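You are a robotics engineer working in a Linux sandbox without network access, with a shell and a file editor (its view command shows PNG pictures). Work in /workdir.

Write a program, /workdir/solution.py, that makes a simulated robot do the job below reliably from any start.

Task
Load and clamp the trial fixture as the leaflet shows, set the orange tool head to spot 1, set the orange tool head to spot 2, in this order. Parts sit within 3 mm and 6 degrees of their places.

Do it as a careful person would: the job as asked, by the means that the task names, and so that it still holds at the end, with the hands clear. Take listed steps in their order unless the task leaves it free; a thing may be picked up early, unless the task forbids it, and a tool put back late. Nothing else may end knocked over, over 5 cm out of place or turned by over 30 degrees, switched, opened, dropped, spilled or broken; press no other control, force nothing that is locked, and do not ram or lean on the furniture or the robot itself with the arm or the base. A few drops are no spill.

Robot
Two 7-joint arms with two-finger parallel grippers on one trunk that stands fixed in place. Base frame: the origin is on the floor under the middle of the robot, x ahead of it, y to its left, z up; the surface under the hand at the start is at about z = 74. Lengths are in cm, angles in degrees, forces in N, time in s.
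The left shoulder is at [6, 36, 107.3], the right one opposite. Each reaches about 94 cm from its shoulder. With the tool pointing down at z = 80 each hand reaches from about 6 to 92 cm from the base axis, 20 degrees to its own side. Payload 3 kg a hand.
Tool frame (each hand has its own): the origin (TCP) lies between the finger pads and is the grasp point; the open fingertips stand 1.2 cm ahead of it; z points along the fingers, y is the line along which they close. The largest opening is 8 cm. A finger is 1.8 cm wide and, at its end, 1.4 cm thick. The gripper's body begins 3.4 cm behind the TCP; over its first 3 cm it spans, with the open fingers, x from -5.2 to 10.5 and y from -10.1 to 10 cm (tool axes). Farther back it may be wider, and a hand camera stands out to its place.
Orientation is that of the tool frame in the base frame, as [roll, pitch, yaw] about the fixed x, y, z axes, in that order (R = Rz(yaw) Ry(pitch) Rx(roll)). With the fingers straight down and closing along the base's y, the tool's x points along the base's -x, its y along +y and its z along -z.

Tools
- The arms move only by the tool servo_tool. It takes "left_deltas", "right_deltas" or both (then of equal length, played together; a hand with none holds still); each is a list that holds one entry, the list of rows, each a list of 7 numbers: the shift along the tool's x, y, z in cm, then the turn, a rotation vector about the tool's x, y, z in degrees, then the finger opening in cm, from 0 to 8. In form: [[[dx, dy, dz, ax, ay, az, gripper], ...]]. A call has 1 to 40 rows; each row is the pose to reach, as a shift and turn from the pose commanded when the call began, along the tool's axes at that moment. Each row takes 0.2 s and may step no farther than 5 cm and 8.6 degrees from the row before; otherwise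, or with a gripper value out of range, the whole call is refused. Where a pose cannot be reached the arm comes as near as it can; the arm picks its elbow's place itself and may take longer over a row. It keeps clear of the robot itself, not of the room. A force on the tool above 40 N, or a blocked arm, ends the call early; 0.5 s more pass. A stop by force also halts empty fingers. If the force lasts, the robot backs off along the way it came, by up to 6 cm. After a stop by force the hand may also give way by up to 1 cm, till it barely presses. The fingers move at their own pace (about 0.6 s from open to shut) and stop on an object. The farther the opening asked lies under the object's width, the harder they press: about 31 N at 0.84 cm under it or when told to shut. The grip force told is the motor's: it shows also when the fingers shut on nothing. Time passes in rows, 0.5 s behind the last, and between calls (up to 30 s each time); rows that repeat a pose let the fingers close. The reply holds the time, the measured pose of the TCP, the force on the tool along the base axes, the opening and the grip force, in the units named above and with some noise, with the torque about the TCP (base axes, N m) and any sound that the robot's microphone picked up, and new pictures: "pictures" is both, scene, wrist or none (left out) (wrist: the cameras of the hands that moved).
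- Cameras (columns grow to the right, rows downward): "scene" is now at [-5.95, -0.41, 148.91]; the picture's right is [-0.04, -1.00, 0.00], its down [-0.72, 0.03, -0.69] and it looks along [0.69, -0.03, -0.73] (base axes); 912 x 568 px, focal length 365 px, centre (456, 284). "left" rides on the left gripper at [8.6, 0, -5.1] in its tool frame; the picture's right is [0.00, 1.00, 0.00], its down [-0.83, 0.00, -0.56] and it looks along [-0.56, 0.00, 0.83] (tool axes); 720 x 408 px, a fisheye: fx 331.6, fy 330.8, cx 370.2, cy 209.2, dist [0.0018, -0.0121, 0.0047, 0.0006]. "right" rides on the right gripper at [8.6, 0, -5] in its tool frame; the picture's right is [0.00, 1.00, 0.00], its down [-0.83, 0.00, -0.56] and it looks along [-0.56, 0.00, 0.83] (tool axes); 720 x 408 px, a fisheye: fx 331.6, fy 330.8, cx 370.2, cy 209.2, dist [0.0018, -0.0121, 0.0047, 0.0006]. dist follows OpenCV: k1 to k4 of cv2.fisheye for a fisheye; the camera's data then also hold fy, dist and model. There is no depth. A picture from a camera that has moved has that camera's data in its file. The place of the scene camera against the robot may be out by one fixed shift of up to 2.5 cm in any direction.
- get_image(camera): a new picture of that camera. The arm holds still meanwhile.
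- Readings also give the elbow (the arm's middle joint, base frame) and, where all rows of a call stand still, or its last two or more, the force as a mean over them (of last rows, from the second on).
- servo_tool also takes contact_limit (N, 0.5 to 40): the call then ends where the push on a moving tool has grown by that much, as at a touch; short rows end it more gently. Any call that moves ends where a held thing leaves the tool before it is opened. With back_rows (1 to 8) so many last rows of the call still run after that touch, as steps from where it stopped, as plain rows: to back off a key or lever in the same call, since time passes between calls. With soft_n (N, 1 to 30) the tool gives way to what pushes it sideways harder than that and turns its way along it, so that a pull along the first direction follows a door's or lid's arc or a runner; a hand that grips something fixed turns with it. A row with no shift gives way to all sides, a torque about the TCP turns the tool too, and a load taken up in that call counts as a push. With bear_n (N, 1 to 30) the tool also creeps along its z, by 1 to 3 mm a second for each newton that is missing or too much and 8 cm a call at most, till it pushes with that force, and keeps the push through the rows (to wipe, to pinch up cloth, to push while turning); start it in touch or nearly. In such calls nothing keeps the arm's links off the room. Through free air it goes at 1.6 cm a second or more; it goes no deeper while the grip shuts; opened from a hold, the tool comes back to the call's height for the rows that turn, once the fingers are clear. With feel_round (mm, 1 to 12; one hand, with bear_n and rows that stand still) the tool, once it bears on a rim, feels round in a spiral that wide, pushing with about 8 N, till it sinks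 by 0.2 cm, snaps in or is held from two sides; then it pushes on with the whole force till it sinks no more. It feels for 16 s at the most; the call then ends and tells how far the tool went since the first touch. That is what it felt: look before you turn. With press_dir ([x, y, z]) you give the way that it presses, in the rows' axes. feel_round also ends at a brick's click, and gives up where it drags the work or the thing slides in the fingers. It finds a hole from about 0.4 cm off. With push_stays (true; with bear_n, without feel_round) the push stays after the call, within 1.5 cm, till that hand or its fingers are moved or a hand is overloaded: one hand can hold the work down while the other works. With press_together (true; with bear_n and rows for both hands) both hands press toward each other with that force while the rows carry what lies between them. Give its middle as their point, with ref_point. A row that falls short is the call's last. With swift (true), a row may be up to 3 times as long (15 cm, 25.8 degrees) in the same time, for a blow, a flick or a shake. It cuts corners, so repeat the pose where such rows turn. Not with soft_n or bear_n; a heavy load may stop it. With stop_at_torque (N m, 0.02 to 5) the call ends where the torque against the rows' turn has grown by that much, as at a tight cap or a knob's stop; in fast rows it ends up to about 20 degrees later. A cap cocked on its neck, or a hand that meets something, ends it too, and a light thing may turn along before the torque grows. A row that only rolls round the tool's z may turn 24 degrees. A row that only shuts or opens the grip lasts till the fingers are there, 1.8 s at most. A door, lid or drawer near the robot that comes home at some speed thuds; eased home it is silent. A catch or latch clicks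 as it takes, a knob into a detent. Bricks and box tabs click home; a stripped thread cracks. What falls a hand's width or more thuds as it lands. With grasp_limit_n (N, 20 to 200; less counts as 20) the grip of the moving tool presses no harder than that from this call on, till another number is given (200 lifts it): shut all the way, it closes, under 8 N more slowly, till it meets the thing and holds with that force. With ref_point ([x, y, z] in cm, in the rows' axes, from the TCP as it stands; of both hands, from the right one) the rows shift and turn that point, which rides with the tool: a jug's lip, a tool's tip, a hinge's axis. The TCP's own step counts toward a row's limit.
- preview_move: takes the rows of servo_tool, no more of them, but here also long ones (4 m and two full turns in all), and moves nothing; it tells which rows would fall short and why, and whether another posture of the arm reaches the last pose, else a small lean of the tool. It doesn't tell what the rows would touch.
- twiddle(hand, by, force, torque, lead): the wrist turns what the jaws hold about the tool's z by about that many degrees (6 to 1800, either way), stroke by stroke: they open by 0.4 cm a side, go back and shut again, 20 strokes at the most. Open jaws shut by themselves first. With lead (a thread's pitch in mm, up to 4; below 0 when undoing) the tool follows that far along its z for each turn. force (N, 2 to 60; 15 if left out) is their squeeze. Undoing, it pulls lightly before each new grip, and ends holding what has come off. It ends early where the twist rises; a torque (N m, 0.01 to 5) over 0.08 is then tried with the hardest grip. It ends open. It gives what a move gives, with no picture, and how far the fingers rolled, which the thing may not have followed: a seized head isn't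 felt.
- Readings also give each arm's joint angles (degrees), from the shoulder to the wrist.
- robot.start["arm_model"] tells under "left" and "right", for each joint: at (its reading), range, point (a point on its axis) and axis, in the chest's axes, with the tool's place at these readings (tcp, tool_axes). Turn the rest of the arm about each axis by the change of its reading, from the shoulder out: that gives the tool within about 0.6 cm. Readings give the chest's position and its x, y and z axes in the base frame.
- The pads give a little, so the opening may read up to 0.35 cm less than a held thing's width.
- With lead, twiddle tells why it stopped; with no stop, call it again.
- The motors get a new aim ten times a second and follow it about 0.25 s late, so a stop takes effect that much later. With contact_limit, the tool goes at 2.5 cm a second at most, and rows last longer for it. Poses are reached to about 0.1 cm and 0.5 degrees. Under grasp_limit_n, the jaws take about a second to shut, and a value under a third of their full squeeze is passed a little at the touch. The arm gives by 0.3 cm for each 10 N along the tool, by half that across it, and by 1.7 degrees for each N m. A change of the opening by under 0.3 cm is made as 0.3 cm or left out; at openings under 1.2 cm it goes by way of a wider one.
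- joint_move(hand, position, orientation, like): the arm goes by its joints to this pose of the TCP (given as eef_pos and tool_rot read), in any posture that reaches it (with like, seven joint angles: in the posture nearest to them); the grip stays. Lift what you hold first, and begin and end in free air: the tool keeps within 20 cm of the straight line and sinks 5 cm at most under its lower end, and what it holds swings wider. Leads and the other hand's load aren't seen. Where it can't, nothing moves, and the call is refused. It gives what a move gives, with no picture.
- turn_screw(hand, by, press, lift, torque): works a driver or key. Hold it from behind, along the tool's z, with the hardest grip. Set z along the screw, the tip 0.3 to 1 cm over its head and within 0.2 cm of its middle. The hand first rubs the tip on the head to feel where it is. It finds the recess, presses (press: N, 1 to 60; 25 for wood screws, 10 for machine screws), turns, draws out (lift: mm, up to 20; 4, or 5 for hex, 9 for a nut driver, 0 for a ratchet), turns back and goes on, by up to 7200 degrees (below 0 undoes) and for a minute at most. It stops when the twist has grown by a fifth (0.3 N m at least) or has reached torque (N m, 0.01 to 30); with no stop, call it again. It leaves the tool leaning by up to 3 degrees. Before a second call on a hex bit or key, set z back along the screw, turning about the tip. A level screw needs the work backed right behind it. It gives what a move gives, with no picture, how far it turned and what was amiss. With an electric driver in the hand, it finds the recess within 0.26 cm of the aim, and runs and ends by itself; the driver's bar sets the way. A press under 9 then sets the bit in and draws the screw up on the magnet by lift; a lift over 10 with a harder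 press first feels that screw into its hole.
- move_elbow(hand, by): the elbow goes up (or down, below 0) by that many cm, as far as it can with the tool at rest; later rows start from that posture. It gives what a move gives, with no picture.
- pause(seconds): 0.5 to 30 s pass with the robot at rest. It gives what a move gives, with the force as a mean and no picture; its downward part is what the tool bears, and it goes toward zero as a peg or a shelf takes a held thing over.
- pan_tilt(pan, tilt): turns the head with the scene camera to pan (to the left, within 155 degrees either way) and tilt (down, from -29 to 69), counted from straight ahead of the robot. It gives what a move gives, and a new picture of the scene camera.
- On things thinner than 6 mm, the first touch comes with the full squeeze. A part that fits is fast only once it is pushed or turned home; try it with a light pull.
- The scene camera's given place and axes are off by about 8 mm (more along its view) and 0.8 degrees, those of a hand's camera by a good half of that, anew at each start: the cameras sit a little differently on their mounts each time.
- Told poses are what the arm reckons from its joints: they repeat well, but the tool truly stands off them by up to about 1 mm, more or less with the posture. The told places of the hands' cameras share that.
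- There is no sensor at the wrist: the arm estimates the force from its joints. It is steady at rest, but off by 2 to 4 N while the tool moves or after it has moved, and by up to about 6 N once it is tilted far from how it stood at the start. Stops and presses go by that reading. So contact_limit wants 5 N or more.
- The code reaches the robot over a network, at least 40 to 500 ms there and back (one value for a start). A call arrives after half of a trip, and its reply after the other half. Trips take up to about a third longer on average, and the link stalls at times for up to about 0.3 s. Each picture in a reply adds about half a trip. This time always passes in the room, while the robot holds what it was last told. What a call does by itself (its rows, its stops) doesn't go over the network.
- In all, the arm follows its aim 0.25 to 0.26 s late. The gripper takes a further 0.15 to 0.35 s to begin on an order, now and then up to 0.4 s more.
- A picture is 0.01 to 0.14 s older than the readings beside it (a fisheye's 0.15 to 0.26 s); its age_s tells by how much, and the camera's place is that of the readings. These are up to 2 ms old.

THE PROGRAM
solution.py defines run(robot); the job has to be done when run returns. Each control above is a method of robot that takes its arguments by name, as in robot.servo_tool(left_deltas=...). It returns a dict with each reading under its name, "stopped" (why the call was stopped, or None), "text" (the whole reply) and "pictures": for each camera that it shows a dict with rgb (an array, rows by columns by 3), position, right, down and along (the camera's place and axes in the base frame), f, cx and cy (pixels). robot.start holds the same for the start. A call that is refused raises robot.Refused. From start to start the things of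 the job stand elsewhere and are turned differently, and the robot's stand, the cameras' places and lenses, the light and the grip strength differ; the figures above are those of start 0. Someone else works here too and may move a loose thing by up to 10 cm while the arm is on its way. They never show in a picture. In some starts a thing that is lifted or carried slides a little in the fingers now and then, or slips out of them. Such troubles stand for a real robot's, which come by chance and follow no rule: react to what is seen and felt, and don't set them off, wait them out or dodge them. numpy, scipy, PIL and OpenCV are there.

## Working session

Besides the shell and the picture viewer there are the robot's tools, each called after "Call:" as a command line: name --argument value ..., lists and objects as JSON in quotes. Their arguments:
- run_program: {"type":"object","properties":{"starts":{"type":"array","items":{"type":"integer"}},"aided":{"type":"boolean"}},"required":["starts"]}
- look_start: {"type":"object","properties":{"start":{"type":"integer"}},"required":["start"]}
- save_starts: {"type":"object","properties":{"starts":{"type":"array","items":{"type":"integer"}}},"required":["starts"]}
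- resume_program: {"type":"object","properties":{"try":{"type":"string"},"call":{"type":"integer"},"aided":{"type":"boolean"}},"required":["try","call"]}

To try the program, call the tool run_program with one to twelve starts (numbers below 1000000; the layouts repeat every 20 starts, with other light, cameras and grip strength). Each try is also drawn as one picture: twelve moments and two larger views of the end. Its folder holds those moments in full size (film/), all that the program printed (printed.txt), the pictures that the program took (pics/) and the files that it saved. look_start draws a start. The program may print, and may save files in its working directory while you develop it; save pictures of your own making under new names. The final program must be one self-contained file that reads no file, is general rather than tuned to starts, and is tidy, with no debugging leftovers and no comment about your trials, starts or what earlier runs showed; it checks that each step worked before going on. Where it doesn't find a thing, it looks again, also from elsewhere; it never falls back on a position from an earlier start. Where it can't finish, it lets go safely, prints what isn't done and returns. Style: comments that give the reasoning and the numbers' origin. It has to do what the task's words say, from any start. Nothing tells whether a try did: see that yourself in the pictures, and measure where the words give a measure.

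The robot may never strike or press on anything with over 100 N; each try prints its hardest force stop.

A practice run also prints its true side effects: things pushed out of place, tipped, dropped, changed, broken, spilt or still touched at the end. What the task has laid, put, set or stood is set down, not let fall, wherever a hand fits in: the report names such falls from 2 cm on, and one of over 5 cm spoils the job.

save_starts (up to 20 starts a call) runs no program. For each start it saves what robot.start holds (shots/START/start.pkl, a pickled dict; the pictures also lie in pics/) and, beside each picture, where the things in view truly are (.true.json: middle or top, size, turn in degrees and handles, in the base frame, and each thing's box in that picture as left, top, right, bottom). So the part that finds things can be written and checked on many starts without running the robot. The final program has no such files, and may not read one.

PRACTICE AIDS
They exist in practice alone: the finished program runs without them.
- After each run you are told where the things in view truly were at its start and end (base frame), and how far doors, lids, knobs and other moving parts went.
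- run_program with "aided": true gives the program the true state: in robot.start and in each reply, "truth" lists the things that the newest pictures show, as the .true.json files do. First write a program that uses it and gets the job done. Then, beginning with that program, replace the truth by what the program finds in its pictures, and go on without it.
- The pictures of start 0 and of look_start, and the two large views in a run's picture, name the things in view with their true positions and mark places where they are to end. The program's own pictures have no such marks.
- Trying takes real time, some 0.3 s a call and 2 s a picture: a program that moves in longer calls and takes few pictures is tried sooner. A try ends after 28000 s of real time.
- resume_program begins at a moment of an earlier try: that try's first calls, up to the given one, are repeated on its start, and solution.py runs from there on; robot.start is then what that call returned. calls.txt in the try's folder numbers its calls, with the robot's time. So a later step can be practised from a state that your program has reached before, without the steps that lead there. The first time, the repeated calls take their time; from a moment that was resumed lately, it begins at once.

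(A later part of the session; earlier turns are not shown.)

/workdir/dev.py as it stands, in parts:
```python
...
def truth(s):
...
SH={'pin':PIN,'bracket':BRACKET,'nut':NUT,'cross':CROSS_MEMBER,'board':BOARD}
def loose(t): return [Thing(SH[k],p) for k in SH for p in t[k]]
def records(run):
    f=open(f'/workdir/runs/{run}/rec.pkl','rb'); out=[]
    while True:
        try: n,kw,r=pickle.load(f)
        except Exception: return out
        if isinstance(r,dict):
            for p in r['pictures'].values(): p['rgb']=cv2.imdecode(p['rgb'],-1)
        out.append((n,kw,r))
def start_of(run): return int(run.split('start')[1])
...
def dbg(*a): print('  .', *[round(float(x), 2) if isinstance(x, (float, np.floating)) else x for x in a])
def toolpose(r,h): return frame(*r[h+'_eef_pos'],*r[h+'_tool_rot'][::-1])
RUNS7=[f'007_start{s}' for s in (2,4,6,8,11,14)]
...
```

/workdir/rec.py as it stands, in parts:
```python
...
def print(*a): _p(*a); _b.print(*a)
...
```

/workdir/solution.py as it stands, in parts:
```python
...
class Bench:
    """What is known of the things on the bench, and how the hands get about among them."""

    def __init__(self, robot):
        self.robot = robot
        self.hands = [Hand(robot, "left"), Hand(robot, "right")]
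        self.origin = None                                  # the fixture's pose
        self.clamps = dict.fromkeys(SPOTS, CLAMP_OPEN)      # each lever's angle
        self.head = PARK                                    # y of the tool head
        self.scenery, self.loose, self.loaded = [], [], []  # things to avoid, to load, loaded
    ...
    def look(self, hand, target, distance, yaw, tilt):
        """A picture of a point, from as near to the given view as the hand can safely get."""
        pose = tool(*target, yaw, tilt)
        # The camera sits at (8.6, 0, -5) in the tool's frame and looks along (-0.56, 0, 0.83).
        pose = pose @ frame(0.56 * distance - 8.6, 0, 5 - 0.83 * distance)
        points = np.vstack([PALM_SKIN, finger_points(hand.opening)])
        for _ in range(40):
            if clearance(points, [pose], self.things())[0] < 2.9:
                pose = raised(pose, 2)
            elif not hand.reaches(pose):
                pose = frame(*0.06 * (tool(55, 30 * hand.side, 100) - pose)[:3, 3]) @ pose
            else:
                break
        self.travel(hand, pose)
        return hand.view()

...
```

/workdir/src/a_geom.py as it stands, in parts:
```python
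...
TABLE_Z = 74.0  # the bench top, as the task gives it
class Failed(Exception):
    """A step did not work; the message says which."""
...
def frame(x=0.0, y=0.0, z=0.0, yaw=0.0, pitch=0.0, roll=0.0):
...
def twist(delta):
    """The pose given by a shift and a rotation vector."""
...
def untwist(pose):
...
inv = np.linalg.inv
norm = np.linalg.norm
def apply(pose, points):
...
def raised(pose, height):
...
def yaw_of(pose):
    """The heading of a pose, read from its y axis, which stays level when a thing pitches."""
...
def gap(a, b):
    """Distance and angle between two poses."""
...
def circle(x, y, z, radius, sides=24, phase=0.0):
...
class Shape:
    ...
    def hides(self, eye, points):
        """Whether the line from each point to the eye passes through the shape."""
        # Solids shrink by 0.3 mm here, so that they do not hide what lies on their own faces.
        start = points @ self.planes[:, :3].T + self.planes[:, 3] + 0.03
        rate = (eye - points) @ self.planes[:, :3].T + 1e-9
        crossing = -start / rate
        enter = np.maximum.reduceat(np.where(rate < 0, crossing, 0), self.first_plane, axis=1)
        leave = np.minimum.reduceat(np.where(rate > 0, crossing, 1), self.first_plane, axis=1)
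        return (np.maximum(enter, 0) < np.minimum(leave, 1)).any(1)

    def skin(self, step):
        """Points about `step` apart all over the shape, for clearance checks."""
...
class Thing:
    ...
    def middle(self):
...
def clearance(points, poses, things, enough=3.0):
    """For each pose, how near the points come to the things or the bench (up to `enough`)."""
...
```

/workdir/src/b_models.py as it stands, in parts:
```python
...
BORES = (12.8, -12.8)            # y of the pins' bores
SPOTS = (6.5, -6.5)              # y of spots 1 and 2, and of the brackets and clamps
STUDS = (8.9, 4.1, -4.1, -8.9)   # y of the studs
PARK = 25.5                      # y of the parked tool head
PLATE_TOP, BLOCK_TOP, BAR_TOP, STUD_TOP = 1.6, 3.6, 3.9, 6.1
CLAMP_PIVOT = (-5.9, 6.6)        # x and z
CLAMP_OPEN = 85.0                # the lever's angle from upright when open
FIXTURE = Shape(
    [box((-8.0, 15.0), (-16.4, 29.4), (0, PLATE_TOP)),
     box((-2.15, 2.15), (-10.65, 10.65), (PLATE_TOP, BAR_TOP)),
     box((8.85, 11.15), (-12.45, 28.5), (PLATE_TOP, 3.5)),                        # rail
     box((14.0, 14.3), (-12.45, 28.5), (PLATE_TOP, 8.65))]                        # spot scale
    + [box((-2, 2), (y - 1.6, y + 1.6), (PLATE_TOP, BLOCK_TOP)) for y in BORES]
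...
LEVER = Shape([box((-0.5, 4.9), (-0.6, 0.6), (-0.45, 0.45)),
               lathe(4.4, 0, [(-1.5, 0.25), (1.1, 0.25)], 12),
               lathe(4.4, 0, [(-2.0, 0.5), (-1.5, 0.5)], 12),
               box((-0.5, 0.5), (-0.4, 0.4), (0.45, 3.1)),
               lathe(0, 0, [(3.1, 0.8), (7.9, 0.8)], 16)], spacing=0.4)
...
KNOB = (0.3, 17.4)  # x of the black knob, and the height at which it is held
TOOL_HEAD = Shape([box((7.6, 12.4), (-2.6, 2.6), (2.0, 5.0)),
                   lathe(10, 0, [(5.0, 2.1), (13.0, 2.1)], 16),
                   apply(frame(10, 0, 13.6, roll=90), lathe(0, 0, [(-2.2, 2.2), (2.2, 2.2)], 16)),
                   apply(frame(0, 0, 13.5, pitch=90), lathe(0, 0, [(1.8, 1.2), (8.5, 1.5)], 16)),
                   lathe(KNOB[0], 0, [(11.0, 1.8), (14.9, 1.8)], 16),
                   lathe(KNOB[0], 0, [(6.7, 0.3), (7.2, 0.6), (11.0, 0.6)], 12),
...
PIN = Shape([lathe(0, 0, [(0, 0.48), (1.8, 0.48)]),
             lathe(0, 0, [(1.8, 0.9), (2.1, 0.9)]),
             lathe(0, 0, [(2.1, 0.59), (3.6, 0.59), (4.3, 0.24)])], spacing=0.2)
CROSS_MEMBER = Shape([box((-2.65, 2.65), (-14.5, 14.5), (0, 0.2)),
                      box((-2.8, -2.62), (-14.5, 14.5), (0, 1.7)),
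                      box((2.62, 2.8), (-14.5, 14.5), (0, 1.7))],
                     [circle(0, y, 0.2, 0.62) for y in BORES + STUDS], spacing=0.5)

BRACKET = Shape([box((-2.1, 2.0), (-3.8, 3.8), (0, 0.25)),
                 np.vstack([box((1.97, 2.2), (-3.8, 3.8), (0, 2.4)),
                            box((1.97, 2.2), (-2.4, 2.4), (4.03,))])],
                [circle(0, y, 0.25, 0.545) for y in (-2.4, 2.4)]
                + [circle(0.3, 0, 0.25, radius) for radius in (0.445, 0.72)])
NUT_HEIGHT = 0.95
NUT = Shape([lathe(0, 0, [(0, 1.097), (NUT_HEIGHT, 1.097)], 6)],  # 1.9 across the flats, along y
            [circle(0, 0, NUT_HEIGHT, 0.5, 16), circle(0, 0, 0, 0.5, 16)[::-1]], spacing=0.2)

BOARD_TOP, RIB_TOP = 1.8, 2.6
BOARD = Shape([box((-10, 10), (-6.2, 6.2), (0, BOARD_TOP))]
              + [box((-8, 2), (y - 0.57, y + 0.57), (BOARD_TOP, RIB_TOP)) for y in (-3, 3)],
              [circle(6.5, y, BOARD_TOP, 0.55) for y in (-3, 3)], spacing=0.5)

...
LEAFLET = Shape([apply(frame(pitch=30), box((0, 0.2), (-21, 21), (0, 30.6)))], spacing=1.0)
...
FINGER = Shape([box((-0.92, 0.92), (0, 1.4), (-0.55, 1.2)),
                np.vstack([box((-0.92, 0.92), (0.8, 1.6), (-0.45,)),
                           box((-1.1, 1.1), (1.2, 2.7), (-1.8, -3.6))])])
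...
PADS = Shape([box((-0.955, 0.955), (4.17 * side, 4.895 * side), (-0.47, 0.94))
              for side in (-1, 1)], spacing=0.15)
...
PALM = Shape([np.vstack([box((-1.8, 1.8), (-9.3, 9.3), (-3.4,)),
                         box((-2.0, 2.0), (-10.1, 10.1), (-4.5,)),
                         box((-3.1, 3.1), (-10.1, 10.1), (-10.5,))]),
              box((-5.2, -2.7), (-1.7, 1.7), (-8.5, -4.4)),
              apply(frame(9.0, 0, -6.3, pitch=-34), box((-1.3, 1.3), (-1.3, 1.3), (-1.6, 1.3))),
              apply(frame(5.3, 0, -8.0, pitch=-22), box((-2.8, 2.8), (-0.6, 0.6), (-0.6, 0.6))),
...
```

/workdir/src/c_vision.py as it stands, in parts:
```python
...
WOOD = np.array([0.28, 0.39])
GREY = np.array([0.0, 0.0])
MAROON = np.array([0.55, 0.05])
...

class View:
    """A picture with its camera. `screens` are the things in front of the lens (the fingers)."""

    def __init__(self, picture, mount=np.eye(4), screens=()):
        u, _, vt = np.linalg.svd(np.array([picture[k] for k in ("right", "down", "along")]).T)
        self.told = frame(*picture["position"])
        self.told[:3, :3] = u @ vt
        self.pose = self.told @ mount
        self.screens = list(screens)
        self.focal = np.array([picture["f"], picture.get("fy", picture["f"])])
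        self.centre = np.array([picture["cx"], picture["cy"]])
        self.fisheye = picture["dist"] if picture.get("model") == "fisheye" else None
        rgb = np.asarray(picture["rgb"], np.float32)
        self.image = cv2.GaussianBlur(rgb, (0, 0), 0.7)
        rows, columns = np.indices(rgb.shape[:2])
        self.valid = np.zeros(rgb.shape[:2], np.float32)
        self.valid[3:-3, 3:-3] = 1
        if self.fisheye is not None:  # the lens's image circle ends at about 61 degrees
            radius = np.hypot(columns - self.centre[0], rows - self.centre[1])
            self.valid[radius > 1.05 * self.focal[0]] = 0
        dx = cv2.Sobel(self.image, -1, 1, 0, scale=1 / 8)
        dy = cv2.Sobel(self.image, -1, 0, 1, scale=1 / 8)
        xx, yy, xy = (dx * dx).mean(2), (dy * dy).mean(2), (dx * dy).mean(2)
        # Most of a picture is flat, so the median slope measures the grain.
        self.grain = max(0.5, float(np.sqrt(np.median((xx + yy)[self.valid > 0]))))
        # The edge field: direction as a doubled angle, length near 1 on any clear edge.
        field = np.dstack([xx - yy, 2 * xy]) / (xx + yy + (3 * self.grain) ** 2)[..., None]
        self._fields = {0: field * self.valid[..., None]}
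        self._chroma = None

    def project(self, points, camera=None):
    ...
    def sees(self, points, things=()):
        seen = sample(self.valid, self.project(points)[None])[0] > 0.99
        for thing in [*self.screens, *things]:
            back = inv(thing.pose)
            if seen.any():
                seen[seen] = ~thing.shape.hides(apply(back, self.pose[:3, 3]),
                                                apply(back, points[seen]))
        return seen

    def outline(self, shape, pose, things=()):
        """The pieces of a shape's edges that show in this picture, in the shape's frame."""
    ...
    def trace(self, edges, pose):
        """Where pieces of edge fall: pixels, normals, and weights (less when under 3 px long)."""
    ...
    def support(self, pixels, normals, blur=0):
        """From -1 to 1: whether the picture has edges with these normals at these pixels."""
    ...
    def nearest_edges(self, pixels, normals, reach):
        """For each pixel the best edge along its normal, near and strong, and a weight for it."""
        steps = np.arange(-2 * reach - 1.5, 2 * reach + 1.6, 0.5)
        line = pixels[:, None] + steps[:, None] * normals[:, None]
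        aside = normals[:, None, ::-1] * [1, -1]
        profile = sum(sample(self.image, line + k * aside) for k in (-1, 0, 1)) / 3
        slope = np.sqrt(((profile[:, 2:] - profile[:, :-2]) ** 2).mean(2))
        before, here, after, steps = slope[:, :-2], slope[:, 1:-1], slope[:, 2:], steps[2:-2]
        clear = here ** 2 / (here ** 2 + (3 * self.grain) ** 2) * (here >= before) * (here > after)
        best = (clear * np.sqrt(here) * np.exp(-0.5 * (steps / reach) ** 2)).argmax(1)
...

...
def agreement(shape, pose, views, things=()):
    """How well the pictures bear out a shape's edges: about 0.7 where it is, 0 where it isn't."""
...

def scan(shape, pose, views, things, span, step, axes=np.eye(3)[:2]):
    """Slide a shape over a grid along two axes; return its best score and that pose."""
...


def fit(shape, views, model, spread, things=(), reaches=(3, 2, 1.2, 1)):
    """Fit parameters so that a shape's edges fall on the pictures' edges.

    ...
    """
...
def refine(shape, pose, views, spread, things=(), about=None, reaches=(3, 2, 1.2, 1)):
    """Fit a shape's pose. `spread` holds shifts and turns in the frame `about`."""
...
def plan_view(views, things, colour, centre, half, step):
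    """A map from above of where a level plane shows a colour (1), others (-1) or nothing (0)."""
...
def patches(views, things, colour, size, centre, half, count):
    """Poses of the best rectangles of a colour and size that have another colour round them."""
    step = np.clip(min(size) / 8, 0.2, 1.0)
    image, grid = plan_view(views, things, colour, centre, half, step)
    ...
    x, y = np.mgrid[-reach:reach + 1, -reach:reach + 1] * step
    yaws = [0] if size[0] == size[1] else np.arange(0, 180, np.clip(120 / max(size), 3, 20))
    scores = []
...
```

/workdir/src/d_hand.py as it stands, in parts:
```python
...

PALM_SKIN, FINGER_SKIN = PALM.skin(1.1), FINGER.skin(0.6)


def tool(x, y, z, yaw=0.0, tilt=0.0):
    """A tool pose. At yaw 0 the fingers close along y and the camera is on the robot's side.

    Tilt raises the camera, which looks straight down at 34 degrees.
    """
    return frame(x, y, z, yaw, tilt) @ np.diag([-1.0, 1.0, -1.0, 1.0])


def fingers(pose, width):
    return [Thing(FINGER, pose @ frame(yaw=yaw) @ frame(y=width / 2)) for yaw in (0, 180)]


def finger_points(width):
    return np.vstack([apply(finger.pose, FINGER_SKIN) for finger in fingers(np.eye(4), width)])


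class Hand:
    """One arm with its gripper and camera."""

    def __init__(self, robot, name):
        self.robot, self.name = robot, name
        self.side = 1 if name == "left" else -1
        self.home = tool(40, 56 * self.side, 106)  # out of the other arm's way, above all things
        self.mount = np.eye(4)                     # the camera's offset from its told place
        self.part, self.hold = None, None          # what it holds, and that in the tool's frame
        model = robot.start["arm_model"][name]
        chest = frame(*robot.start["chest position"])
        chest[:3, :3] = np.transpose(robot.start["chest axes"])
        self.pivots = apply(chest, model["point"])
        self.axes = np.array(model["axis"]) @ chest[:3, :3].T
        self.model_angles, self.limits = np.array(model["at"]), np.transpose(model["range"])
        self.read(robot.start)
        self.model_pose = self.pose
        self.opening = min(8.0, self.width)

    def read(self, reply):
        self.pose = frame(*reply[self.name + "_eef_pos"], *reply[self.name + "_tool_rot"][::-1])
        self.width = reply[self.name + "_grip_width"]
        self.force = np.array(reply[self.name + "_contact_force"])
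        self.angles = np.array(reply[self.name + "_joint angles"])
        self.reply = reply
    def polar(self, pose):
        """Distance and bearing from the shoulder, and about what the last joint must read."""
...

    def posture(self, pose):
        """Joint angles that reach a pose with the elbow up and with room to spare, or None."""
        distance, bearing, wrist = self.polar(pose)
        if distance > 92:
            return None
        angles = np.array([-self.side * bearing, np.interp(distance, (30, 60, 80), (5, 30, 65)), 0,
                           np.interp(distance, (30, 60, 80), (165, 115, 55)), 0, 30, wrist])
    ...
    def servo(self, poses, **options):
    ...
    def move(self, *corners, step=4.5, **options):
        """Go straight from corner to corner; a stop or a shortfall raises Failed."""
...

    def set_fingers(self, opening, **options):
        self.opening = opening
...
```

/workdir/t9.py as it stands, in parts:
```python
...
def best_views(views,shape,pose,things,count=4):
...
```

View /workdir/pics/a.png

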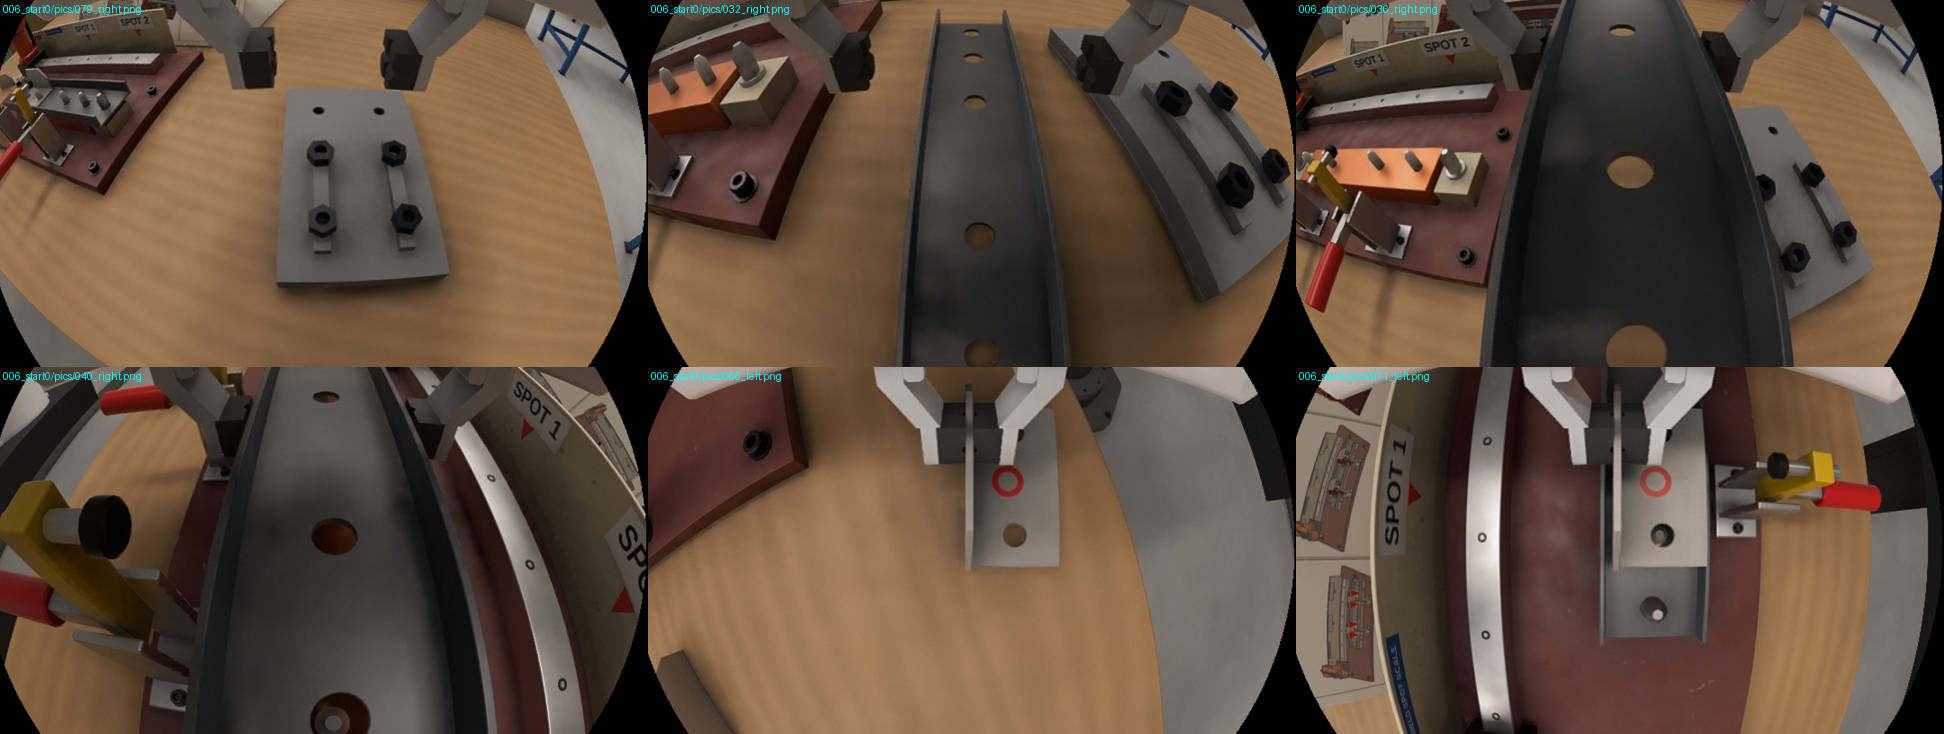

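```bash
cd /workdir; python - <<'EOF'
s=open('src/b_models.py').read()
s=s.replace("0.2, 0.62) for","0.2, 0.58) for").replace("0.25, 0.545)","0.25, 0.53)").replace("BOARD_TOP, RIB_TOP = 1.8, 2.6","BOARD_TOP, RIB_TOP = 1.7, 2.6").replace("0.57","0.55").replace("BOARD_TOP, 0.55) for","BOARD_TOP, 0.53) for")
s=s.replace("[circle(0, 0, NUT_HEIGHT, 0.5, 16), circle(0, 0, 0, 0.5, 16)[::-1]]","[circle(0, 0, NUT_HEIGHT, 0.5, 16)]")
s+='''PALM_SKIN, FINGER_SKIN = PALM.skin(1.1), FINGER.skin(0.6)


def fingers(pose, width):
    return [Thing(FINGER, pose @ frame(yaw=yaw) @ frame(y=width / 2)) for yaw in (0, 180)]


def finger_points(width):
    return np.vstack([apply(finger.pose, FINGER_SKIN) for finger in fingers(np.eye(4), width)])


def tool(x, y, z, yaw=0.0, tilt=0.0):
    """A tool pose. At yaw 0 the fingers close along y and the camera is on the robot's side.

    Tilt raises the camera, which looks straight down at 34 degrees.
    """
    return frame(x, y, z, yaw, tilt) @ np.diag([-1.0, 1.0, -1.0, 1.0])


def grasp(x, y, tips, yaw, tilt):
    """The tool pose whose fingertips come down to the height `tips`."""
    lean = np.radians(abs(tilt))
    return tool(x, y, tips + 1.2 * np.cos(lean) + 0.9 * np.sin(lean), yaw, tilt)


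class Kind:
    """A kind of thing that lies loose on the bench.

    symmetry: how many turns about the vertical are alike (24 stands for round)
    proof: the agreement from which a match counts, midway between real ones and look-alikes
    seats: where such parts belong, in the fixture's frame
    grasps: the ways to hold it, as tool poses in its own frame
    widths: the fingers' opening on it, while taking it, and while letting go of it
    """

    def __init__(self, name, shape, symmetry, proof, seats=(), grasps=(), widths=(0, 0, 0)):
        self.name, self.shape, self.proof = name, shape, proof
        self.turns = [frame(yaw=360 * k / symmetry) for k in range(symmetry)]
        self.round = symmetry == 24
        self.seats, self.grasps = seats, grasps
        self.width, self.taking, self.leaving = widths
        self.size = shape.high - shape.low
        self.skin = shape.skin(0.6) if seats else None


class Part(Thing):
    def __init__(self, kind, pose):
        super().__init__(kind.shape, pose)
        self.kind = kind


# A pin is held just above its collar, the cross member across its middle, a bracket by its
# upright and a nut by two flats. The tilted grasps keep the wide palm off the clamps.
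PINS = Kind("locating pin", PIN, 24, 0.27, [frame(0, y, BLOCK_TOP - 1.8) for y in BORES],
            [grasp(0, 0, 2.4, 0, tilt) for tilt in (0, 18, 35)], (1.15, 2.8, 2.6))
MEMBERS = Kind("cross member", CROSS_MEMBER, 2, 0.45, [frame(z=4.0)],
               [grasp(0, 0, 0.25, 90, tilt) for tilt in (0, 18, 35)], (5.6, 7.2, 6.6))
BRACKETS = Kind("seat bracket", BRACKET, 1, 0.48, [frame(0, y, 4.2) for y in SPOTS],
                [grasp(2.08, y, 2.0, yaw, tilt) for y in (-2, -1, 0, 1, 2) for yaw in (-90, 90)
                 for tilt in (0, 18, 35, 50)], (0.25, 1.8, 1.3))
NUTS = Kind("weld nut", NUT, 6, 0.45, [frame(0, y, 4.45) for y in STUDS],
            [grasp(0, 0, 0.1, 0, 0)], (1.9, 3.1, 2.6))
BOARDS = Kind("parts board", BOARD, 1, 0.42)
LEAFLETS = Kind("leaflet", LEAFLET, 1, 0.3)
'''
open('src/b_models.py','w').write(s)

s=open('src/c_vision.py').read()
i=s.index('class View:');j=s.index("        self.screens = list")
s=s[:i]+'''def camera_pose(picture):
    u, _, vt = np.linalg.svd(np.transpose([picture[k] for k in ("right", "down", "along")]))
    pose = frame(*picture["position"])
    pose[:3, :3] = u @ vt
    return pose


class View:
    """A picture with its camera. `screens` are the things in front of the lens (the fingers)."""

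    def __init__(self, picture, pose, screens=()):
        self.pose = pose
'''+s[j:]
s=s.replace('''        for thing in [*self.screens, *things]:
            back = inv(thing.pose)
            if seen.any():
                seen[seen] = ~thing.shape.hides(apply(back, self.pose[:3, 3]),
                                                apply(back, points[seen]))
        return seen
''','''        for thing in [*self.screens, *things]:
            if seen.any():
                back = inv(thing.pose)
                seen[seen] = ~thing.shape.hides(apply(back, self.pose[:3, 3]),
                                                apply(back, points[seen]))
        return seen
''')
i=s.index('def scan(');j=s.index("def fit(")
s=s[:i]+'''def best_views(views, shape, pose, things, count):
    """The pictures that show most of a shape from nearest, of those that show a fair part."""
    points = apply(pose, shape.edges[::1 + len(shape.edges) // 25, :3])
    shares = [view.sees(points, things).mean() for view in views]
    merits = [share ** 2 / norm(view.pose[:3, 3] - pose[:3, 3])
              for view, share in zip(views, shares)]
    return [views[k] for k in np.argsort(merits)[::-1][:count] if shares[k] > 0.3]


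def scan(shape, poses, views, things, span, step, axes=np.eye(3)[:2]):
    """Slide a shape from each pose over a grid along two axes, and return where it fits best."""
    line = np.arange(-round(span / step), round(span / step) + 1) * step
    shifts = np.array(list(itertools.product(line, line)))
    scores = []
    for pose in poses:
        total, count = np.zeros(len(shifts)), 8.0
        for view in views:
            edges = view.outline(shape, pose, things)
            edges = edges[::1 + len(edges) // 300]
            if len(edges):
                pixels, normals, weights = view.trace(edges, pose)
                points = apply(pose, edges[:, :3])
                rates = np.array([view.project(points + a / 2) - view.project(points - a / 2)
                                  for a in axes])
                blur = int(min(6, 0.5 * step * np.median(norm(rates, axis=2).max(0))))
                shifted = pixels + np.tensordot(shifts, rates, 1)
                total += view.support(shifted, normals, blur) @ weights
                count += weights.sum()
        scores.append(total / count)
    start, shift = np.unravel_index(np.argmax(scores), np.shape(scores))
    return frame(*shifts[shift] @ axes) @ poses[start]


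'''+s[j:]
open('src/c_vision.py','w').write(s)

s=open('src/a_geom.py').read()
s=s.replace('''passes through the shape."""
''','''passes through the shape."""
        if ((np.minimum(eye, points.min(0)) > self.high)
                | (np.maximum(eye, points.max(0)) < self.low)).any():
            return np.zeros(len(points), bool)
''')
open('src/a_geom.py','w').write(s)

s=open('src/d_hand.py').read()
i=s.index('PALM_SKIN, FINGER_SKIN');j=s.index('class Hand')
s=s[:i]+s[j:]
s=s.replace('''        self.mount = np.eye(4)                     # the camera's offset from its told place
''','')
s=s.replace('''        self.opening = min(8.0, self.width)
''','''        self.opening = 8.0
        self.eye = inv(self.pose) @ camera_pose(robot.start["pictures"][name])
''')
s=s.replace('''        self.force = np.array(reply[self.name + "_contact_force"])
''','')
s=s.replace('''        if distance > 92:
            return None
''','''        if norm(apply(pose, [0, 0, -20.7]) - self.pivots[0]) > 80:  # the wrist is out of reach
            return None
''')
i=s.index('    def set_fingers')
s=s[:i]+'''    def lower(self, pose, step):
        """Go towards a pose till something is touched. Returns how much height is left."""
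        self.servo(self.line(self.pose, pose, step)[:40], contact_limit=TOUCH)
        return self.pose[2, 3] - pose[2, 3]

    def set_fingers(self, opening):
        self.opening = opening
        self.servo([self.pose] * 3)

    def view(self):
        """A picture from the hand's camera, after a still row that lets the arm come to rest."""
        self.servo([self.pose], pictures="wrist")
        return View(self.reply["pictures"][self.name], self.pose @ self.eye,
                    fingers(self.pose, self.width))

    def points(self):
        """Points all over the hand and what it holds, in the tool's frame."""
        held = [apply(self.hold, self.part.kind.skin)] if self.part else []
        return np.vstack([PALM_SKIN, finger_points(max(self.opening, self.width)), *held])

    def holds(self):
        return self.part is not None and self.width > 0.4 * self.part.kind.width
'''
s=s.replace("class Hand:","TOUCH = 6  # the lightest touch that the arm tells from the error of its force reading\n\n\nclass Hand:")
open('src/d_hand.py','w').write(s)
EOF
cat > src/e_cell.py <<'EOF'


# --------------------------------------------------------------------------- getting about

class Bench:
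    """What is known of the things on the bench, and how the hands get about among them."""

    def __init__(self, robot):
        self.robot = robot
        self.hands = [Hand(robot, "left"), Hand(robot, "right")]
        self.origin = None                              # the fixture's pose
        self.clamps = dict.fromkeys(SPOTS, CLAMP_OPEN)  # each lever's angle
        self.head = PARK                                # y of the tool head
        self.loose, self.loaded = [], []                # things on the bench and in the fixture

    def lever(self, y, angle):
        return self.origin @ frame(CLAMP_PIVOT[0], y, CLAMP_PIVOT[1], pitch=-angle)

    def things(self, *but):
        """All known things, but for the given things and shapes."""
        things = self.loose + self.loaded
        if self.origin is not None:
            things += [Thing(FIXTURE, self.origin),
                       Thing(TOOL_HEAD, self.origin @ frame(y=self.head)),
                       *(Thing(LEVER, self.lever(*clamp)) for clamp in self.clamps.items())]
        return [thing for thing in things if thing not in but and thing.shape not in but]

    def way_up(self, hand, pose):
        """The pose at or beside this one from which the hand and its load can rise straight up."""
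        points, things = hand.points(), self.things()
        best, least = pose, np.inf
        for aside in (0, 1, 2.5, 4, 6):
            for bearing in range(0, 360, 45) if aside else [0]:
                if least > 0.15 * aside:
                    foot = frame(*apply(frame(yaw=bearing), [aside, 0, 0])) @ pose
                    path = [pose + (foot - pose) * k / 3 for k in (1, 2, 3)]
                    path += [raised(foot, height) for height in np.arange(1, 12, 1.3)]
                    room = clearance(points, path, things, 1.3)
                    cost = 0.15 * aside + ((1.3 - room[3:]) ** 2).sum() + 10 * (room < 0.3).sum()
                    if cost < least:
                        best, least = foot, cost
        return best

    def travel(self, hand, goal):
        """Go up, across and down, no higher than need be: a part that slips then falls least."""
        if goal is not hand.home:
            self.park(*(other for other in self.hands if other is not hand))
        points, things = hand.points(), self.things()
        start, end = self.way_up(hand, hand.pose), self.way_up(hand, goal)
        for height in np.arange(TABLE_Z, 125, 1.5):
            a, b = (raised(pose, max(0, height - pose[2, 3])) for pose in (start, end))
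            path = [a, *hand.line(a, b, 2.5)]
            # Loose parts, at most 4.3 high, may have been moved to anywhere on the way.
            if (min(apply(pose, points)[:, 2].min() for pose in path) > TABLE_Z + 5.5
                    and clearance(points, path, things).min() > 1.8):
                break
        hand.move(start, a, b, end, goal, step=3.5 if hand.part else 4.5)

    def park(self, *hands):
        for hand in hands:
            if gap(hand.pose, hand.home)[0] > 2:
                self.travel(hand, hand.home)
            if abs(hand.angles[2]) > 10:  # the elbow drifts outwards and never comes back by itself
                hand.read(self.robot.joint_move(
                    hand=hand.name, position=hand.reply[hand.name + "_eef_pos"],
                    orientation=hand.reply[hand.name + "_tool_rot"],
                    like=hand.posture(hand.home).tolist()))

    def approach(self, hand, goal, opening):
        """Travel with the empty hand, by way of its home if the elbow has to be set right."""
        if abs(hand.angles[2]) > 28:
            self.park(hand)
        if opening > hand.opening + 0.5 and clearance(
                finger_points(opening), [hand.pose], self.things())[0] < 2:
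            hand.move(raised(hand.pose, 6))
        hand.opening = opening
        self.travel(hand, goal)

    def stances(self, part, pose, grasps, opening):
        """The hands' ways to hold a part that is at a pose: {(hand, grasp): (cost, tool pose)}."""
        things, result = self.things(part), {}
        for index, held in enumerate(grasps):
            options = []
            for turn in part.kind.turns:
                stance = pose @ turn @ held
                if stance[2, 2] < -0.4:
                    # The fingers are known better than the palm. They are checked from a little
                    # higher up, as their tips are meant to come close to what the part rests on.
                    above = [raised(stance, height) for height in (0.7, 2.7, 4.7)]
                    room = min(clearance(finger_points(opening), above, things, 1.2).min() + 0.4,
                               clearance(PALM_SKIN, [stance, above[2]], things, 1.6).min())
                    if room > 0.6:
                        options.append((3 * (1.6 - room) ** 2 + 3 * (1 + stance[2, 2]), stance))
            for hand in self.hands:
                ranked = [(cost + hand.strain(stance), stance) for cost, stance in options]
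                for cost, stance in sorted(ranked, key=lambda option: option[0]):
                    if hand.reaches(stance, raised(stance, 10)):
                        result[hand, index] = cost, stance
                        break
        return result


# ---------------------------------------------------------------------------------- looking

LEVEL = [1, 1, 0.02, 0.01, 0.01, 10]  # the freedom of a thing that stands on a known surface


class Survey(Bench):
    """Finds the things on the bench."""

    def __init__(self, robot):
        super().__init__(robot)
        self.overview = []  # pictures that together show the whole bench

    def look(self, hand, target, distance, yaw, tilt):
        """A picture of a point, from as near to the given view as the hand can safely get."""
        pose = tool(*target, yaw, tilt) @ frame(*-apply(hand.eye, [0, 0, distance]))
        points = np.vstack([PALM_SKIN, finger_points(8)])
        for _ in range(40):
            if clearance(points, [pose], self.things())[0] < 2.9:
                pose = raised(pose, 2)
            elif not hand.reaches(pose):
                pose = frame(*0.06 * (tool(55, 30 * hand.side, 100) - pose)[:3, 3]) @ pose
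            else:
                break
        self.approach(hand, pose, 8.0)
        return hand.view()

    def look_around(self, target, distance):
        """Pictures of a point by the nearer hand, from one side after the other."""
        hand = min(self.hands, key=lambda hand: abs(hand.polar(frame(*target))[0] - 50))
        bearing = hand.polar(frame(*target))[1]
        for turn, tilt in ((20, 20), (-70, 10), (-140, 10)):
            yield self.look(hand, target, distance, bearing + turn * hand.side, tilt)

    def spot_fixture(self):
        """Place the fixture to a few cm by its maroon plate in the scene camera."""
        picture = self.robot.start["pictures"]["scene"]
        for pan in (None, 0, 35, -35):
            if pan is not None:
                self.park(*self.hands)
                picture = self.robot.pan_tilt(pan=pan, tilt=48)["pictures"]["scene"]
            views = [View(picture, camera_pose(picture))]
            centre = np.array([60, 0, TABLE_Z + PLATE_TOP])
            for plate in patches(views, [], MAROON, FIXTURE.high - FIXTURE.low, centre, 60, 1):
                yaw = (yaw_of(plate) + 90) % 180 - 90  # its clamps face the robot
                starts = [frame(*plate[:2, 3], TABLE_Z, yaw + turn) @ frame(*-FIXTURE.middle[:2])
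                          for turn in range(-9, 10, 3)]
                pose = refine(FIXTURE, scan(FIXTURE, starts, views, [], 7, 0.7), views, LEVEL)
                if agreement(FIXTURE, pose, views) > 0.25:
                    self.origin = pose
                    return
        raise Failed("the fixture is not to be seen")

    def calibrate(self, hand):
        """Find the fixture's pose and how the camera really sits on the hand."""
        views, things = [], self.things(FIXTURE)
        for y, distance, yaw, tilt in ((4, 36, 0, 5), (0, 20, 30, 10), (0, 20, -50, 28),
                                       (6, 20, -90, 0)):
            target = apply(self.origin, [0, y * hand.side, BAR_TOP])
            views.append(self.look(hand, target, distance, yaw * hand.side, tilt))
            if len(views) == 1:  # before the hand goes down, undo the scene camera's error
                starts = [self.origin @ frame(yaw=turn) for turn in (-3, -1.5, 0, 1.5, 3)]
                self.origin = refine(FIXTURE, scan(FIXTURE, starts, views, [], 7, 0.4), views,
                                     LEVEL, reaches=(8, 5, 3, 2))
                things = self.things(FIXTURE)
        tools = [view.pose @ inv(hand.eye) for view in views]

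        def model(x):
            return (self.origin @ twist([*x[:3], 0, 0, x[3]]),
                    [pose @ twist(x[4:]) @ hand.eye for pose in tools])

        def adjust(spread, reaches):
            x = fit(FIXTURE, views, model, spread, things, reaches)
            self.origin, hand.eye = model(x)[0], twist(x[4:]) @ hand.eye

        # The fixture tells how the camera is turned. Where it sits is told better by the hand's
        # own pads, since that is free of the millimetre by which the arm misjudges its pose.
        adjust([1, 1, 0.05, 1] + [0.6] * 6, (8, 8, 5, 3, 2, 1.2))
        shift = fit(PADS, views, lambda x: (np.eye(4), [frame(*x) @ hand.eye] * len(views)),
                    [0.2] * 3, reaches=(5, 3, 2, 1.2, 1))
        hand.eye = frame(*shift) @ hand.eye
        adjust([0.2] * 4 + [0.001] * 3 + [0.05] * 3, (3, 2, 1.2))
        for view, pose in zip(views, tools):
            view.pose = pose @ hand.eye
        dbg('calib', hand.name, untwist(self.origin), untwist(hand.eye), shift, agreement(FIXTURE, self.origin, views, things))
        if agreement(FIXTURE, self.origin, views, things) < 0.45:
            raise Failed(f"the {hand.name} camera does not make out the fixture")
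        return views

    def levels(self, point):
        """The heights of the surfaces within 3 cm of a point that a part could lie on."""
        heights = [TABLE_Z]
        for thing in self.things():
            local = apply(inv(thing.pose), point)
            for corners in thing.shape.solids:
                low, high = corners.min(0), corners.max(0)
                top = apply(thing.pose, corners)[:, 2].max()
                if ((local > low - 3)[:2].all() and (local < high + 3)[:2].all()
                        and (high - low)[:2].prod() > 8 and top < TABLE_Z + 5
                        and all(abs(top - height) > 0.35 for height in heights)):
                    heights.append(top)
        return heights

    def leads(self, kind, views, centre, radius):
        """Lists of poses from which to scan for a kind of thing, the likeliest first."""
        if kind is LEAFLETS:  # it matters only where it stands close behind the fixture
            yield [self.origin @ frame(x, y, 0, yaw) for x in (22, 28, 34)
                   for y in range(-18, 13, 6) for yaw in range(-20, 21, 4)]
            return
        if kind is NUTS:
            for board in [thing for thing in self.loose if thing.kind is BOARDS]:
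                for x, y in itertools.product((-6, 0), (-3, 3)):
                    yield [board.pose @ frame(x, y, RIB_TOP, yaw) for yaw in range(0, 60, 12)]
        step = min(12, 70 / max(kind.size))  # a turn that shifts its ends by 6 mm
        if max(kind.size) > 5:  # large enough to show as a grey patch
            height = TABLE_Z + kind.shape.solids[0][:, 2].max()
            for patch in patches(views, self.things(), GREY, kind.size,
                                 np.r_[centre[:2], height], radius + max(kind.size), 5):
                yield [frame(*patch[:2, 3], TABLE_Z, yaw_of(patch) + half + k * step)
                       for half in range(0, 360 // len(kind.turns), 180) for k in range(-3, 4)]
        if max(kind.size) < 5 or (kind is BRACKETS and radius < 20):  # else it takes too long
            yaws = [0] if kind.round else np.arange(0, 360 / len(kind.turns), step)
            wood, grid = plan_view(views, self.things(), WOOD, np.r_[centre[:2], TABLE_Z], radius, 6)
            tiles = grid[cv2.dilate(wood, np.ones((3, 3), np.uint8)) > -0.5]
            for point in sorted(tiles, key=lambda point: norm(point - centre)):
                for height in self.levels(point):
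                    yield [frame(*point[:2], height, yaw) for yaw in yaws]

    def missing(self, kind):
        return max(1, len(kind.seats)) - sum(t.kind is kind for t in self.loose + self.loaded)

    def match(self, kind, starts, views, things, span, spread=LEVEL):
        """The pose of a thing of this kind within `span` of the start poses, or None."""
        pose = scan(kind.shape, starts, views, things, span, span / 12)
        spread = [*spread[:5], 0.001 if kind.round else spread[5]]
        pose = refine(kind.shape, pose, views, spread, things)
        a = agreement(kind.shape, pose, views, things)
        if a > kind.proof - .1 or span < 3: dbg('match', kind.name, untwist(pose), a, len(views))
        return pose if agreement(kind.shape, pose, views, things) > kind.proof else None

    def take_stock(self, views, centre, radius):
        """Forget what the pictures show to be gone, and search them for all that is missing."""
        for part in list(self.loose):
            things = self.things(part)
            shown = best_views(views, part.shape, part.pose, things, 3)
            if shown and part.kind is not LEAFLETS and norm(part.middle - centre) < radius + 10:
                part.pose = self.match(part.kind, [part.pose], shown, things, 0.6)
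                if part.pose is None:
                    self.loose.remove(part)
        for kind in (LEAFLETS, BOARDS, MEMBERS, BRACKETS, NUTS, PINS):  # large things hide small
            for starts in self.leads(kind, views, centre, radius) if self.missing(kind) else ():
                things = self.things()
                shown = best_views(views, kind.shape, starts[len(starts) // 2], things, 3)
                pose = self.match(kind, starts, shown, things, 3.3) if shown else None
                # A real part rests on something and reaches into nothing.
                if pose is not None and (kind.skin is None
                                         or abs(clearance(kind.skin, [pose], things)[0]) < 0.3):
                    part = Part(kind, pose)
                    if all(norm(part.middle - t.middle) > min(kind.size[:2]) / 2
                           for t in things if t.shape is part.shape):
                        self.loose.append(part)
                if not self.missing(kind):
                    break

    def survey(self, turn=0):
        """Look over the whole bench with both hands; `turn` gives other points of view."""
        self.overview = []
        for hand in self.hands:
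            self.overview += self.calibrate(hand)
            for x, y, yaw, tilt in ((-12, 12, -40, 30), (6, 36, -50, 25), (-6, 37, 0, 15)):
                self.overview.append(self.look(hand, apply(self.origin, [x, y * hand.side, 0]),
                                               31, (yaw + turn) * hand.side, tilt))
        self.take_stock(self.overview, apply(self.origin, [0, -12, 0]), 72)

    def search(self, kind, last_seen):
        """Look for a part near where it was last, from several sides, and then everywhere."""
        if last_seen is not None:
            views = []
            for view in self.look_around(np.r_[last_seen[:2], TABLE_Z + 1], 27):
                views.append(view)
                if len(views) > 1:
                    self.take_stock(views, last_seen, 12)
                    if not self.missing(kind):
                        return
        self.survey(turn=-35)
EOF
python - <<'EOF'
s=open('/workdir/src/d_hand.py').read()
s=s.replace('''    def posture(self''','''    def strain(self, pose):
        """A cost that grows towards the limits of the arm's reach and of its wrist."""
        distance, _, wrist = self.polar(pose)
        return ((distance - 54) / 22) ** 4 + ((wrist + 25) / 120) ** 2

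    def posture(self''')
open('/workdir/src/d_hand.py','w').write(s)
s=open('/workdir/src/c_vision.py').read()
s=s.replace("    step = np.clip(min(size) / 8","    size = size[:2]\n    step = np.clip(min(size) / 8").replace("[0] if size[0] == size[1] else np.arange","np.arange")
open('/workdir/src/c_vision.py','w').write(s)
EOF
cat > src/f_job.py <<'EOF'


# ---------------------------------------------------------------------------------- the job

class Job(Survey):
    """The steps of the task. Each checks its own result and raises Failed if that is amiss."""

    def __init__(self, robot):
        super().__init__(robot)
        self.last_seen = None  # where a part went missing

    def prepare(self):
        self.spot_fixture()
        self.survey()

    def lose(self, part, why):
        self.loose = [other for other in self.loose if other is not part]
        self.last_seen = part.middle
        return Failed(f"the {part.kind.name} {why}")

    def fixture_in(self, view, near, *held):
        """The fixture's pose as one picture has it, which takes in the arm's error just there."""
        return refine(FIXTURE, self.origin, [view], [0.1, 0.1, 0.06, 0.04, 0.04, 0.1],
                      [*self.things(FIXTURE), *held], about=near)

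    def choose(self, kind, goal):
        """The part, hand and tool pose to pick with, if possible one that serves at the goal."""
        at_goal = self.stances(Part(kind, goal), goal, kind.grasps, kind.leaving)
        options = []
        for part in [part for part in self.loose if part.kind is kind]:
            for key, (cost, stance) in self.stances(part, part.pose, kind.grasps,
                                                    kind.taking).items():
                options.append((cost + at_goal.get(key, [100])[0], part, key[0], stance))
        if not options:
            raise Failed(f"no {kind.name} is found where a hand can take it")
        best = min(options, key=lambda option: option[0])
        dbg('choose', kind.name, best[0], best[2].name, best[3][:3, 3], 'yaw', yaw_of(best[3]), 'tilt', np.degrees(np.arcsin(best[3][2, 0])))
        return best[1:]

    def pick(self, part, hand, stance):
        kind, things, held = part.kind, self.things(part), inv(part.pose) @ stance
        self.approach(hand, raised(stance, 8), kind.taking)
        # Someone may move the part at any time, so it is measured again up to the last moment.
        views = []
        for span in (1.2, 0.4):
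            if views:
                hand.move(raised(part.pose @ held, 3), step=2)
            views.append(hand.view())
            pose = self.match(kind, [part.pose], views[-1:], things, span)
            if pose is None:
                raise self.lose(part, "is no longer where it was")
            part.pose = pose
        left = hand.lower(part.pose @ held, 0.5)
        if left < 0.3:
            hand.set_fingers(0)
        if abs(hand.width - kind.width) > min(0.3, 0.6 * kind.width):
            hand.set_fingers(kind.taking)
            hand.move(raised(hand.pose, 4), step=1.5)
            raise self.lose(part, "did not come between the fingers as it should")
        self.loose.remove(part)
        # The pads centre the part and square it up; along them it stays where it was.
        drift = untwist(inv(hand.pose) @ part.pose @ held) * [1, 0, 1, 0, 1, 0]
        hand.part, hand.hold = part, twist(drift) @ inv(held)
        hand.move(raised(hand.pose, 1.1), step=0.6)

    def measure_hold(self, hand):
        """See how the part sits in the fingers, where it can slide and swivel between the pads."""
        view, part = hand.view(), hand.part
        if not hand.holds():
            raise Failed(f"the {part.kind.name} has slipped out")
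        shape, views = part.shape, [view]
        same = refine(shape, hand.pose @ hand.hold, views, [0.03, 0.03, 0.03, 0.2, 0.2, 0.3],
                      about=hand.pose)
        starts = [hand.pose @ frame(pitch=swivel) @ hand.hold for swivel in range(-24, 25, 4)]
        slid = scan(shape, starts, views, [], 1.2, 0.08, hand.pose[:3, [0, 2]].T)
        slid = refine(shape, slid, views, [0.2, 0.03, 0.2, 0.2, 3, 0.3], about=hand.pose)
        scores = [agreement(shape, pose, views) for pose in (same, slid)]
        dbg('hold same', untwist(inv(hand.pose) @ same @ inv(hand.hold)), scores[0], 'slid', untwist(inv(hand.pose) @ slid @ inv(hand.hold)), scores[1])
        # One picture tells little along its line of sight: believe in a slide only on good proof.
        part.pose = slid if scores[1] > scores[0] + 0.08 else same
        hand.hold = inv(hand.pose) @ part.pose
        return view

    def stance_at(self, hand, goal):
        """The tool pose that brings the held part to a goal, or None."""
        part = hand.part
        found = self.stances(part, goal, [inv(hand.hold)], part.kind.leaving)
        return found[hand, 0][1] if (hand, 0) in found else None

    def release(self, hand, rise):
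        part = hand.part
        part.pose = hand.pose @ hand.hold
        hand.set_fingers(part.kind.leaving)
        hand.part = None
        self.loose.append(part)
        hand.move(raised(hand.pose, 1), raised(hand.pose, rise), step=2)

    def free_places(self, kind):
        """Points on bare bench with room for a part and a hand, those in easiest reach first."""
        radius = norm(kind.size[:2]) / 2
        wood, grid = plan_view(self.overview, self.things(), WOOD, self.origin[:3, 3], 50, 1)
        # Closing the gaps counts in the places where parts lay when the pictures were taken.
        bench = cv2.morphologyEx((wood > 0.3).astype(np.uint8), cv2.MORPH_CLOSE, np.ones((9, 9)))
        inside = cv2.distanceTransform(bench, cv2.DIST_L2, 3) > radius + 4
        places = [frame(*point[:2], TABLE_Z) for point in grid[::3, ::3][inside[::3, ::3]]]
        ring = np.vstack([circle(0, 0, 1, r, 16) for r in np.arange(0, radius + 4.5)])
        room = clearance(ring, places, self.things()) if places else []
        return sorted((place for place, free in zip(places, room) if free > 0.95),
                      key=lambda place: max(abs(hand.polar(place)[0] - 45) for hand in self.hands))

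    def set_aside(self, hand, goal=None):
        """Stand the held part on the bench, if possible where a new grasp takes it to the goal."""
        part, kind = hand.part, hand.part.kind
        at_goal = {} if goal is None else self.stances(part, goal, kind.grasps, kind.leaving)
        yaws = (0, 45, -45, 90, -90) if len(kind.turns) < 6 else (0,)
        options = []
        for place, yaw in itertools.product(self.free_places(kind)[:24:3], yaws):
            place = place @ frame(yaw=yaw_of(self.origin) + yaw)
            stance = self.stance_at(hand, place)
            if stance is not None:
                onward = self.stances(part, place, kind.grasps, kind.taking)
                cost = min([onward[key][0] for key in onward if key in at_goal], default=100)
                options.append((cost, stance @ hand.hold))
                if cost < 2 or not at_goal:
                    break
        if not options:
            raise Failed(f"there is no room to set the {kind.name} down")
        place = min(options, key=lambda option: option[0])[1]
        dbg('aside', untwist(place), len(options))
        self.travel(hand, raised(place @ inv(hand.hold), 4))
        self.measure_hold(hand)
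        hand.move(raised(place @ inv(hand.hold), 0.8), step=1.5)
        hand.lower(raised(place @ inv(hand.hold), -0.1), 0.15)
        self.release(hand, 5)
        part.pose = place

    def insert(self, hand, seat, stance):
        """Aim the held part at its seat and lower it home."""
        part = hand.part
        seat = inv(self.origin) @ stance @ hand.hold  # the same seat, turned as the hand has it
        self.travel(hand, raised(stance, 4))
        for width in (3, 5, 7):
            for _ in range(3):
                view = self.measure_hold(hand)
                stance = self.fixture_in(view, self.origin @ seat, part) @ seat @ inv(hand.hold)
                distance, angle = gap(hand.pose, raised(stance, 4))
                dbg('aim', stance[:3, 3], distance, angle)
                if distance < 0.5 and angle < 3:
                    break
                hand.move(raised(stance, 4), step=1)
            hand.move(raised(stance, 2.5), step=0.8)
            left = hand.lower(raised(stance, -0.1), 0.25)
            if left > 0.45 and hand.holds():
                hand.servo([hand.pose] * 3, bear_n=10, feel_round=width,
                           press_dir=(-hand.pose[2, :3]).tolist())
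                left = hand.pose[2, 3] - stance[2, 3]
            dbg('left', left, hand.pose[:3, 3] - stance[:3, 3])
            if left < 0.45 or not hand.holds():
                self.release(hand, 6)
                return
            hand.move(raised(hand.pose, 4 - left), step=0.8)
        self.set_aside(hand)
        raise Failed(f"the {part.kind.name} does not go home")

    def check_seat(self, part, seat, views):
        """Count a part as loaded once a picture shows it within 3 mm and 6 degrees of its seat."""
        kind = part.kind
        for view in views:
            goal = self.fixture_in(view, self.origin @ seat) @ seat
            pose = self.match(kind, [goal], [view], self.things(part), 0.12,
                              [0.03, 0.03, 0.1, 0.3, 0.3, 5])
            if pose is not None: dbg('seat', untwist(inv(goal) @ pose))
            if pose is not None and np.all(np.array(gap(goal, pose)) < (0.3, 6)):
                self.loose.remove(part)
                self.loaded.append(Part(kind, self.origin @ seat))
                return
        raise self.lose(part, "is not seen in its seat")

    def load(self, kind, seat):
        """Bring one part into its seat, carrying on from wherever the last attempt broke off."""
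        for hand in self.hands:
            if hand.part and not hand.holds():
                self.last_seen, hand.part = hand.pose[:3, 3], None
        for _ in range(3):  # a part may need to be set down to change the grasp or the hand
            hand = next((hand for hand in self.hands if hand.part), None)
            if hand is None:
                if self.missing(kind):
                    self.search(kind, self.last_seen)
                part, hand, stance = self.choose(kind, self.origin @ seat)
                self.pick(part, hand, stance)
            part, goal = hand.part, self.origin @ seat
            stance = self.stance_at(hand, goal)
            if stance is not None:
                self.insert(hand, seat, stance)
                views = itertools.chain([hand.view()], self.look_around(goal[:3, 3], 18))
                self.check_seat(part, seat, views)
                return
            self.set_aside(hand, goal)
        raise Failed(f"no grasp takes the {kind.name} to its seat")

    def hand_for(self, path):
        able = [hand for hand in self.hands if hand.reaches(*path)]
        if not able:
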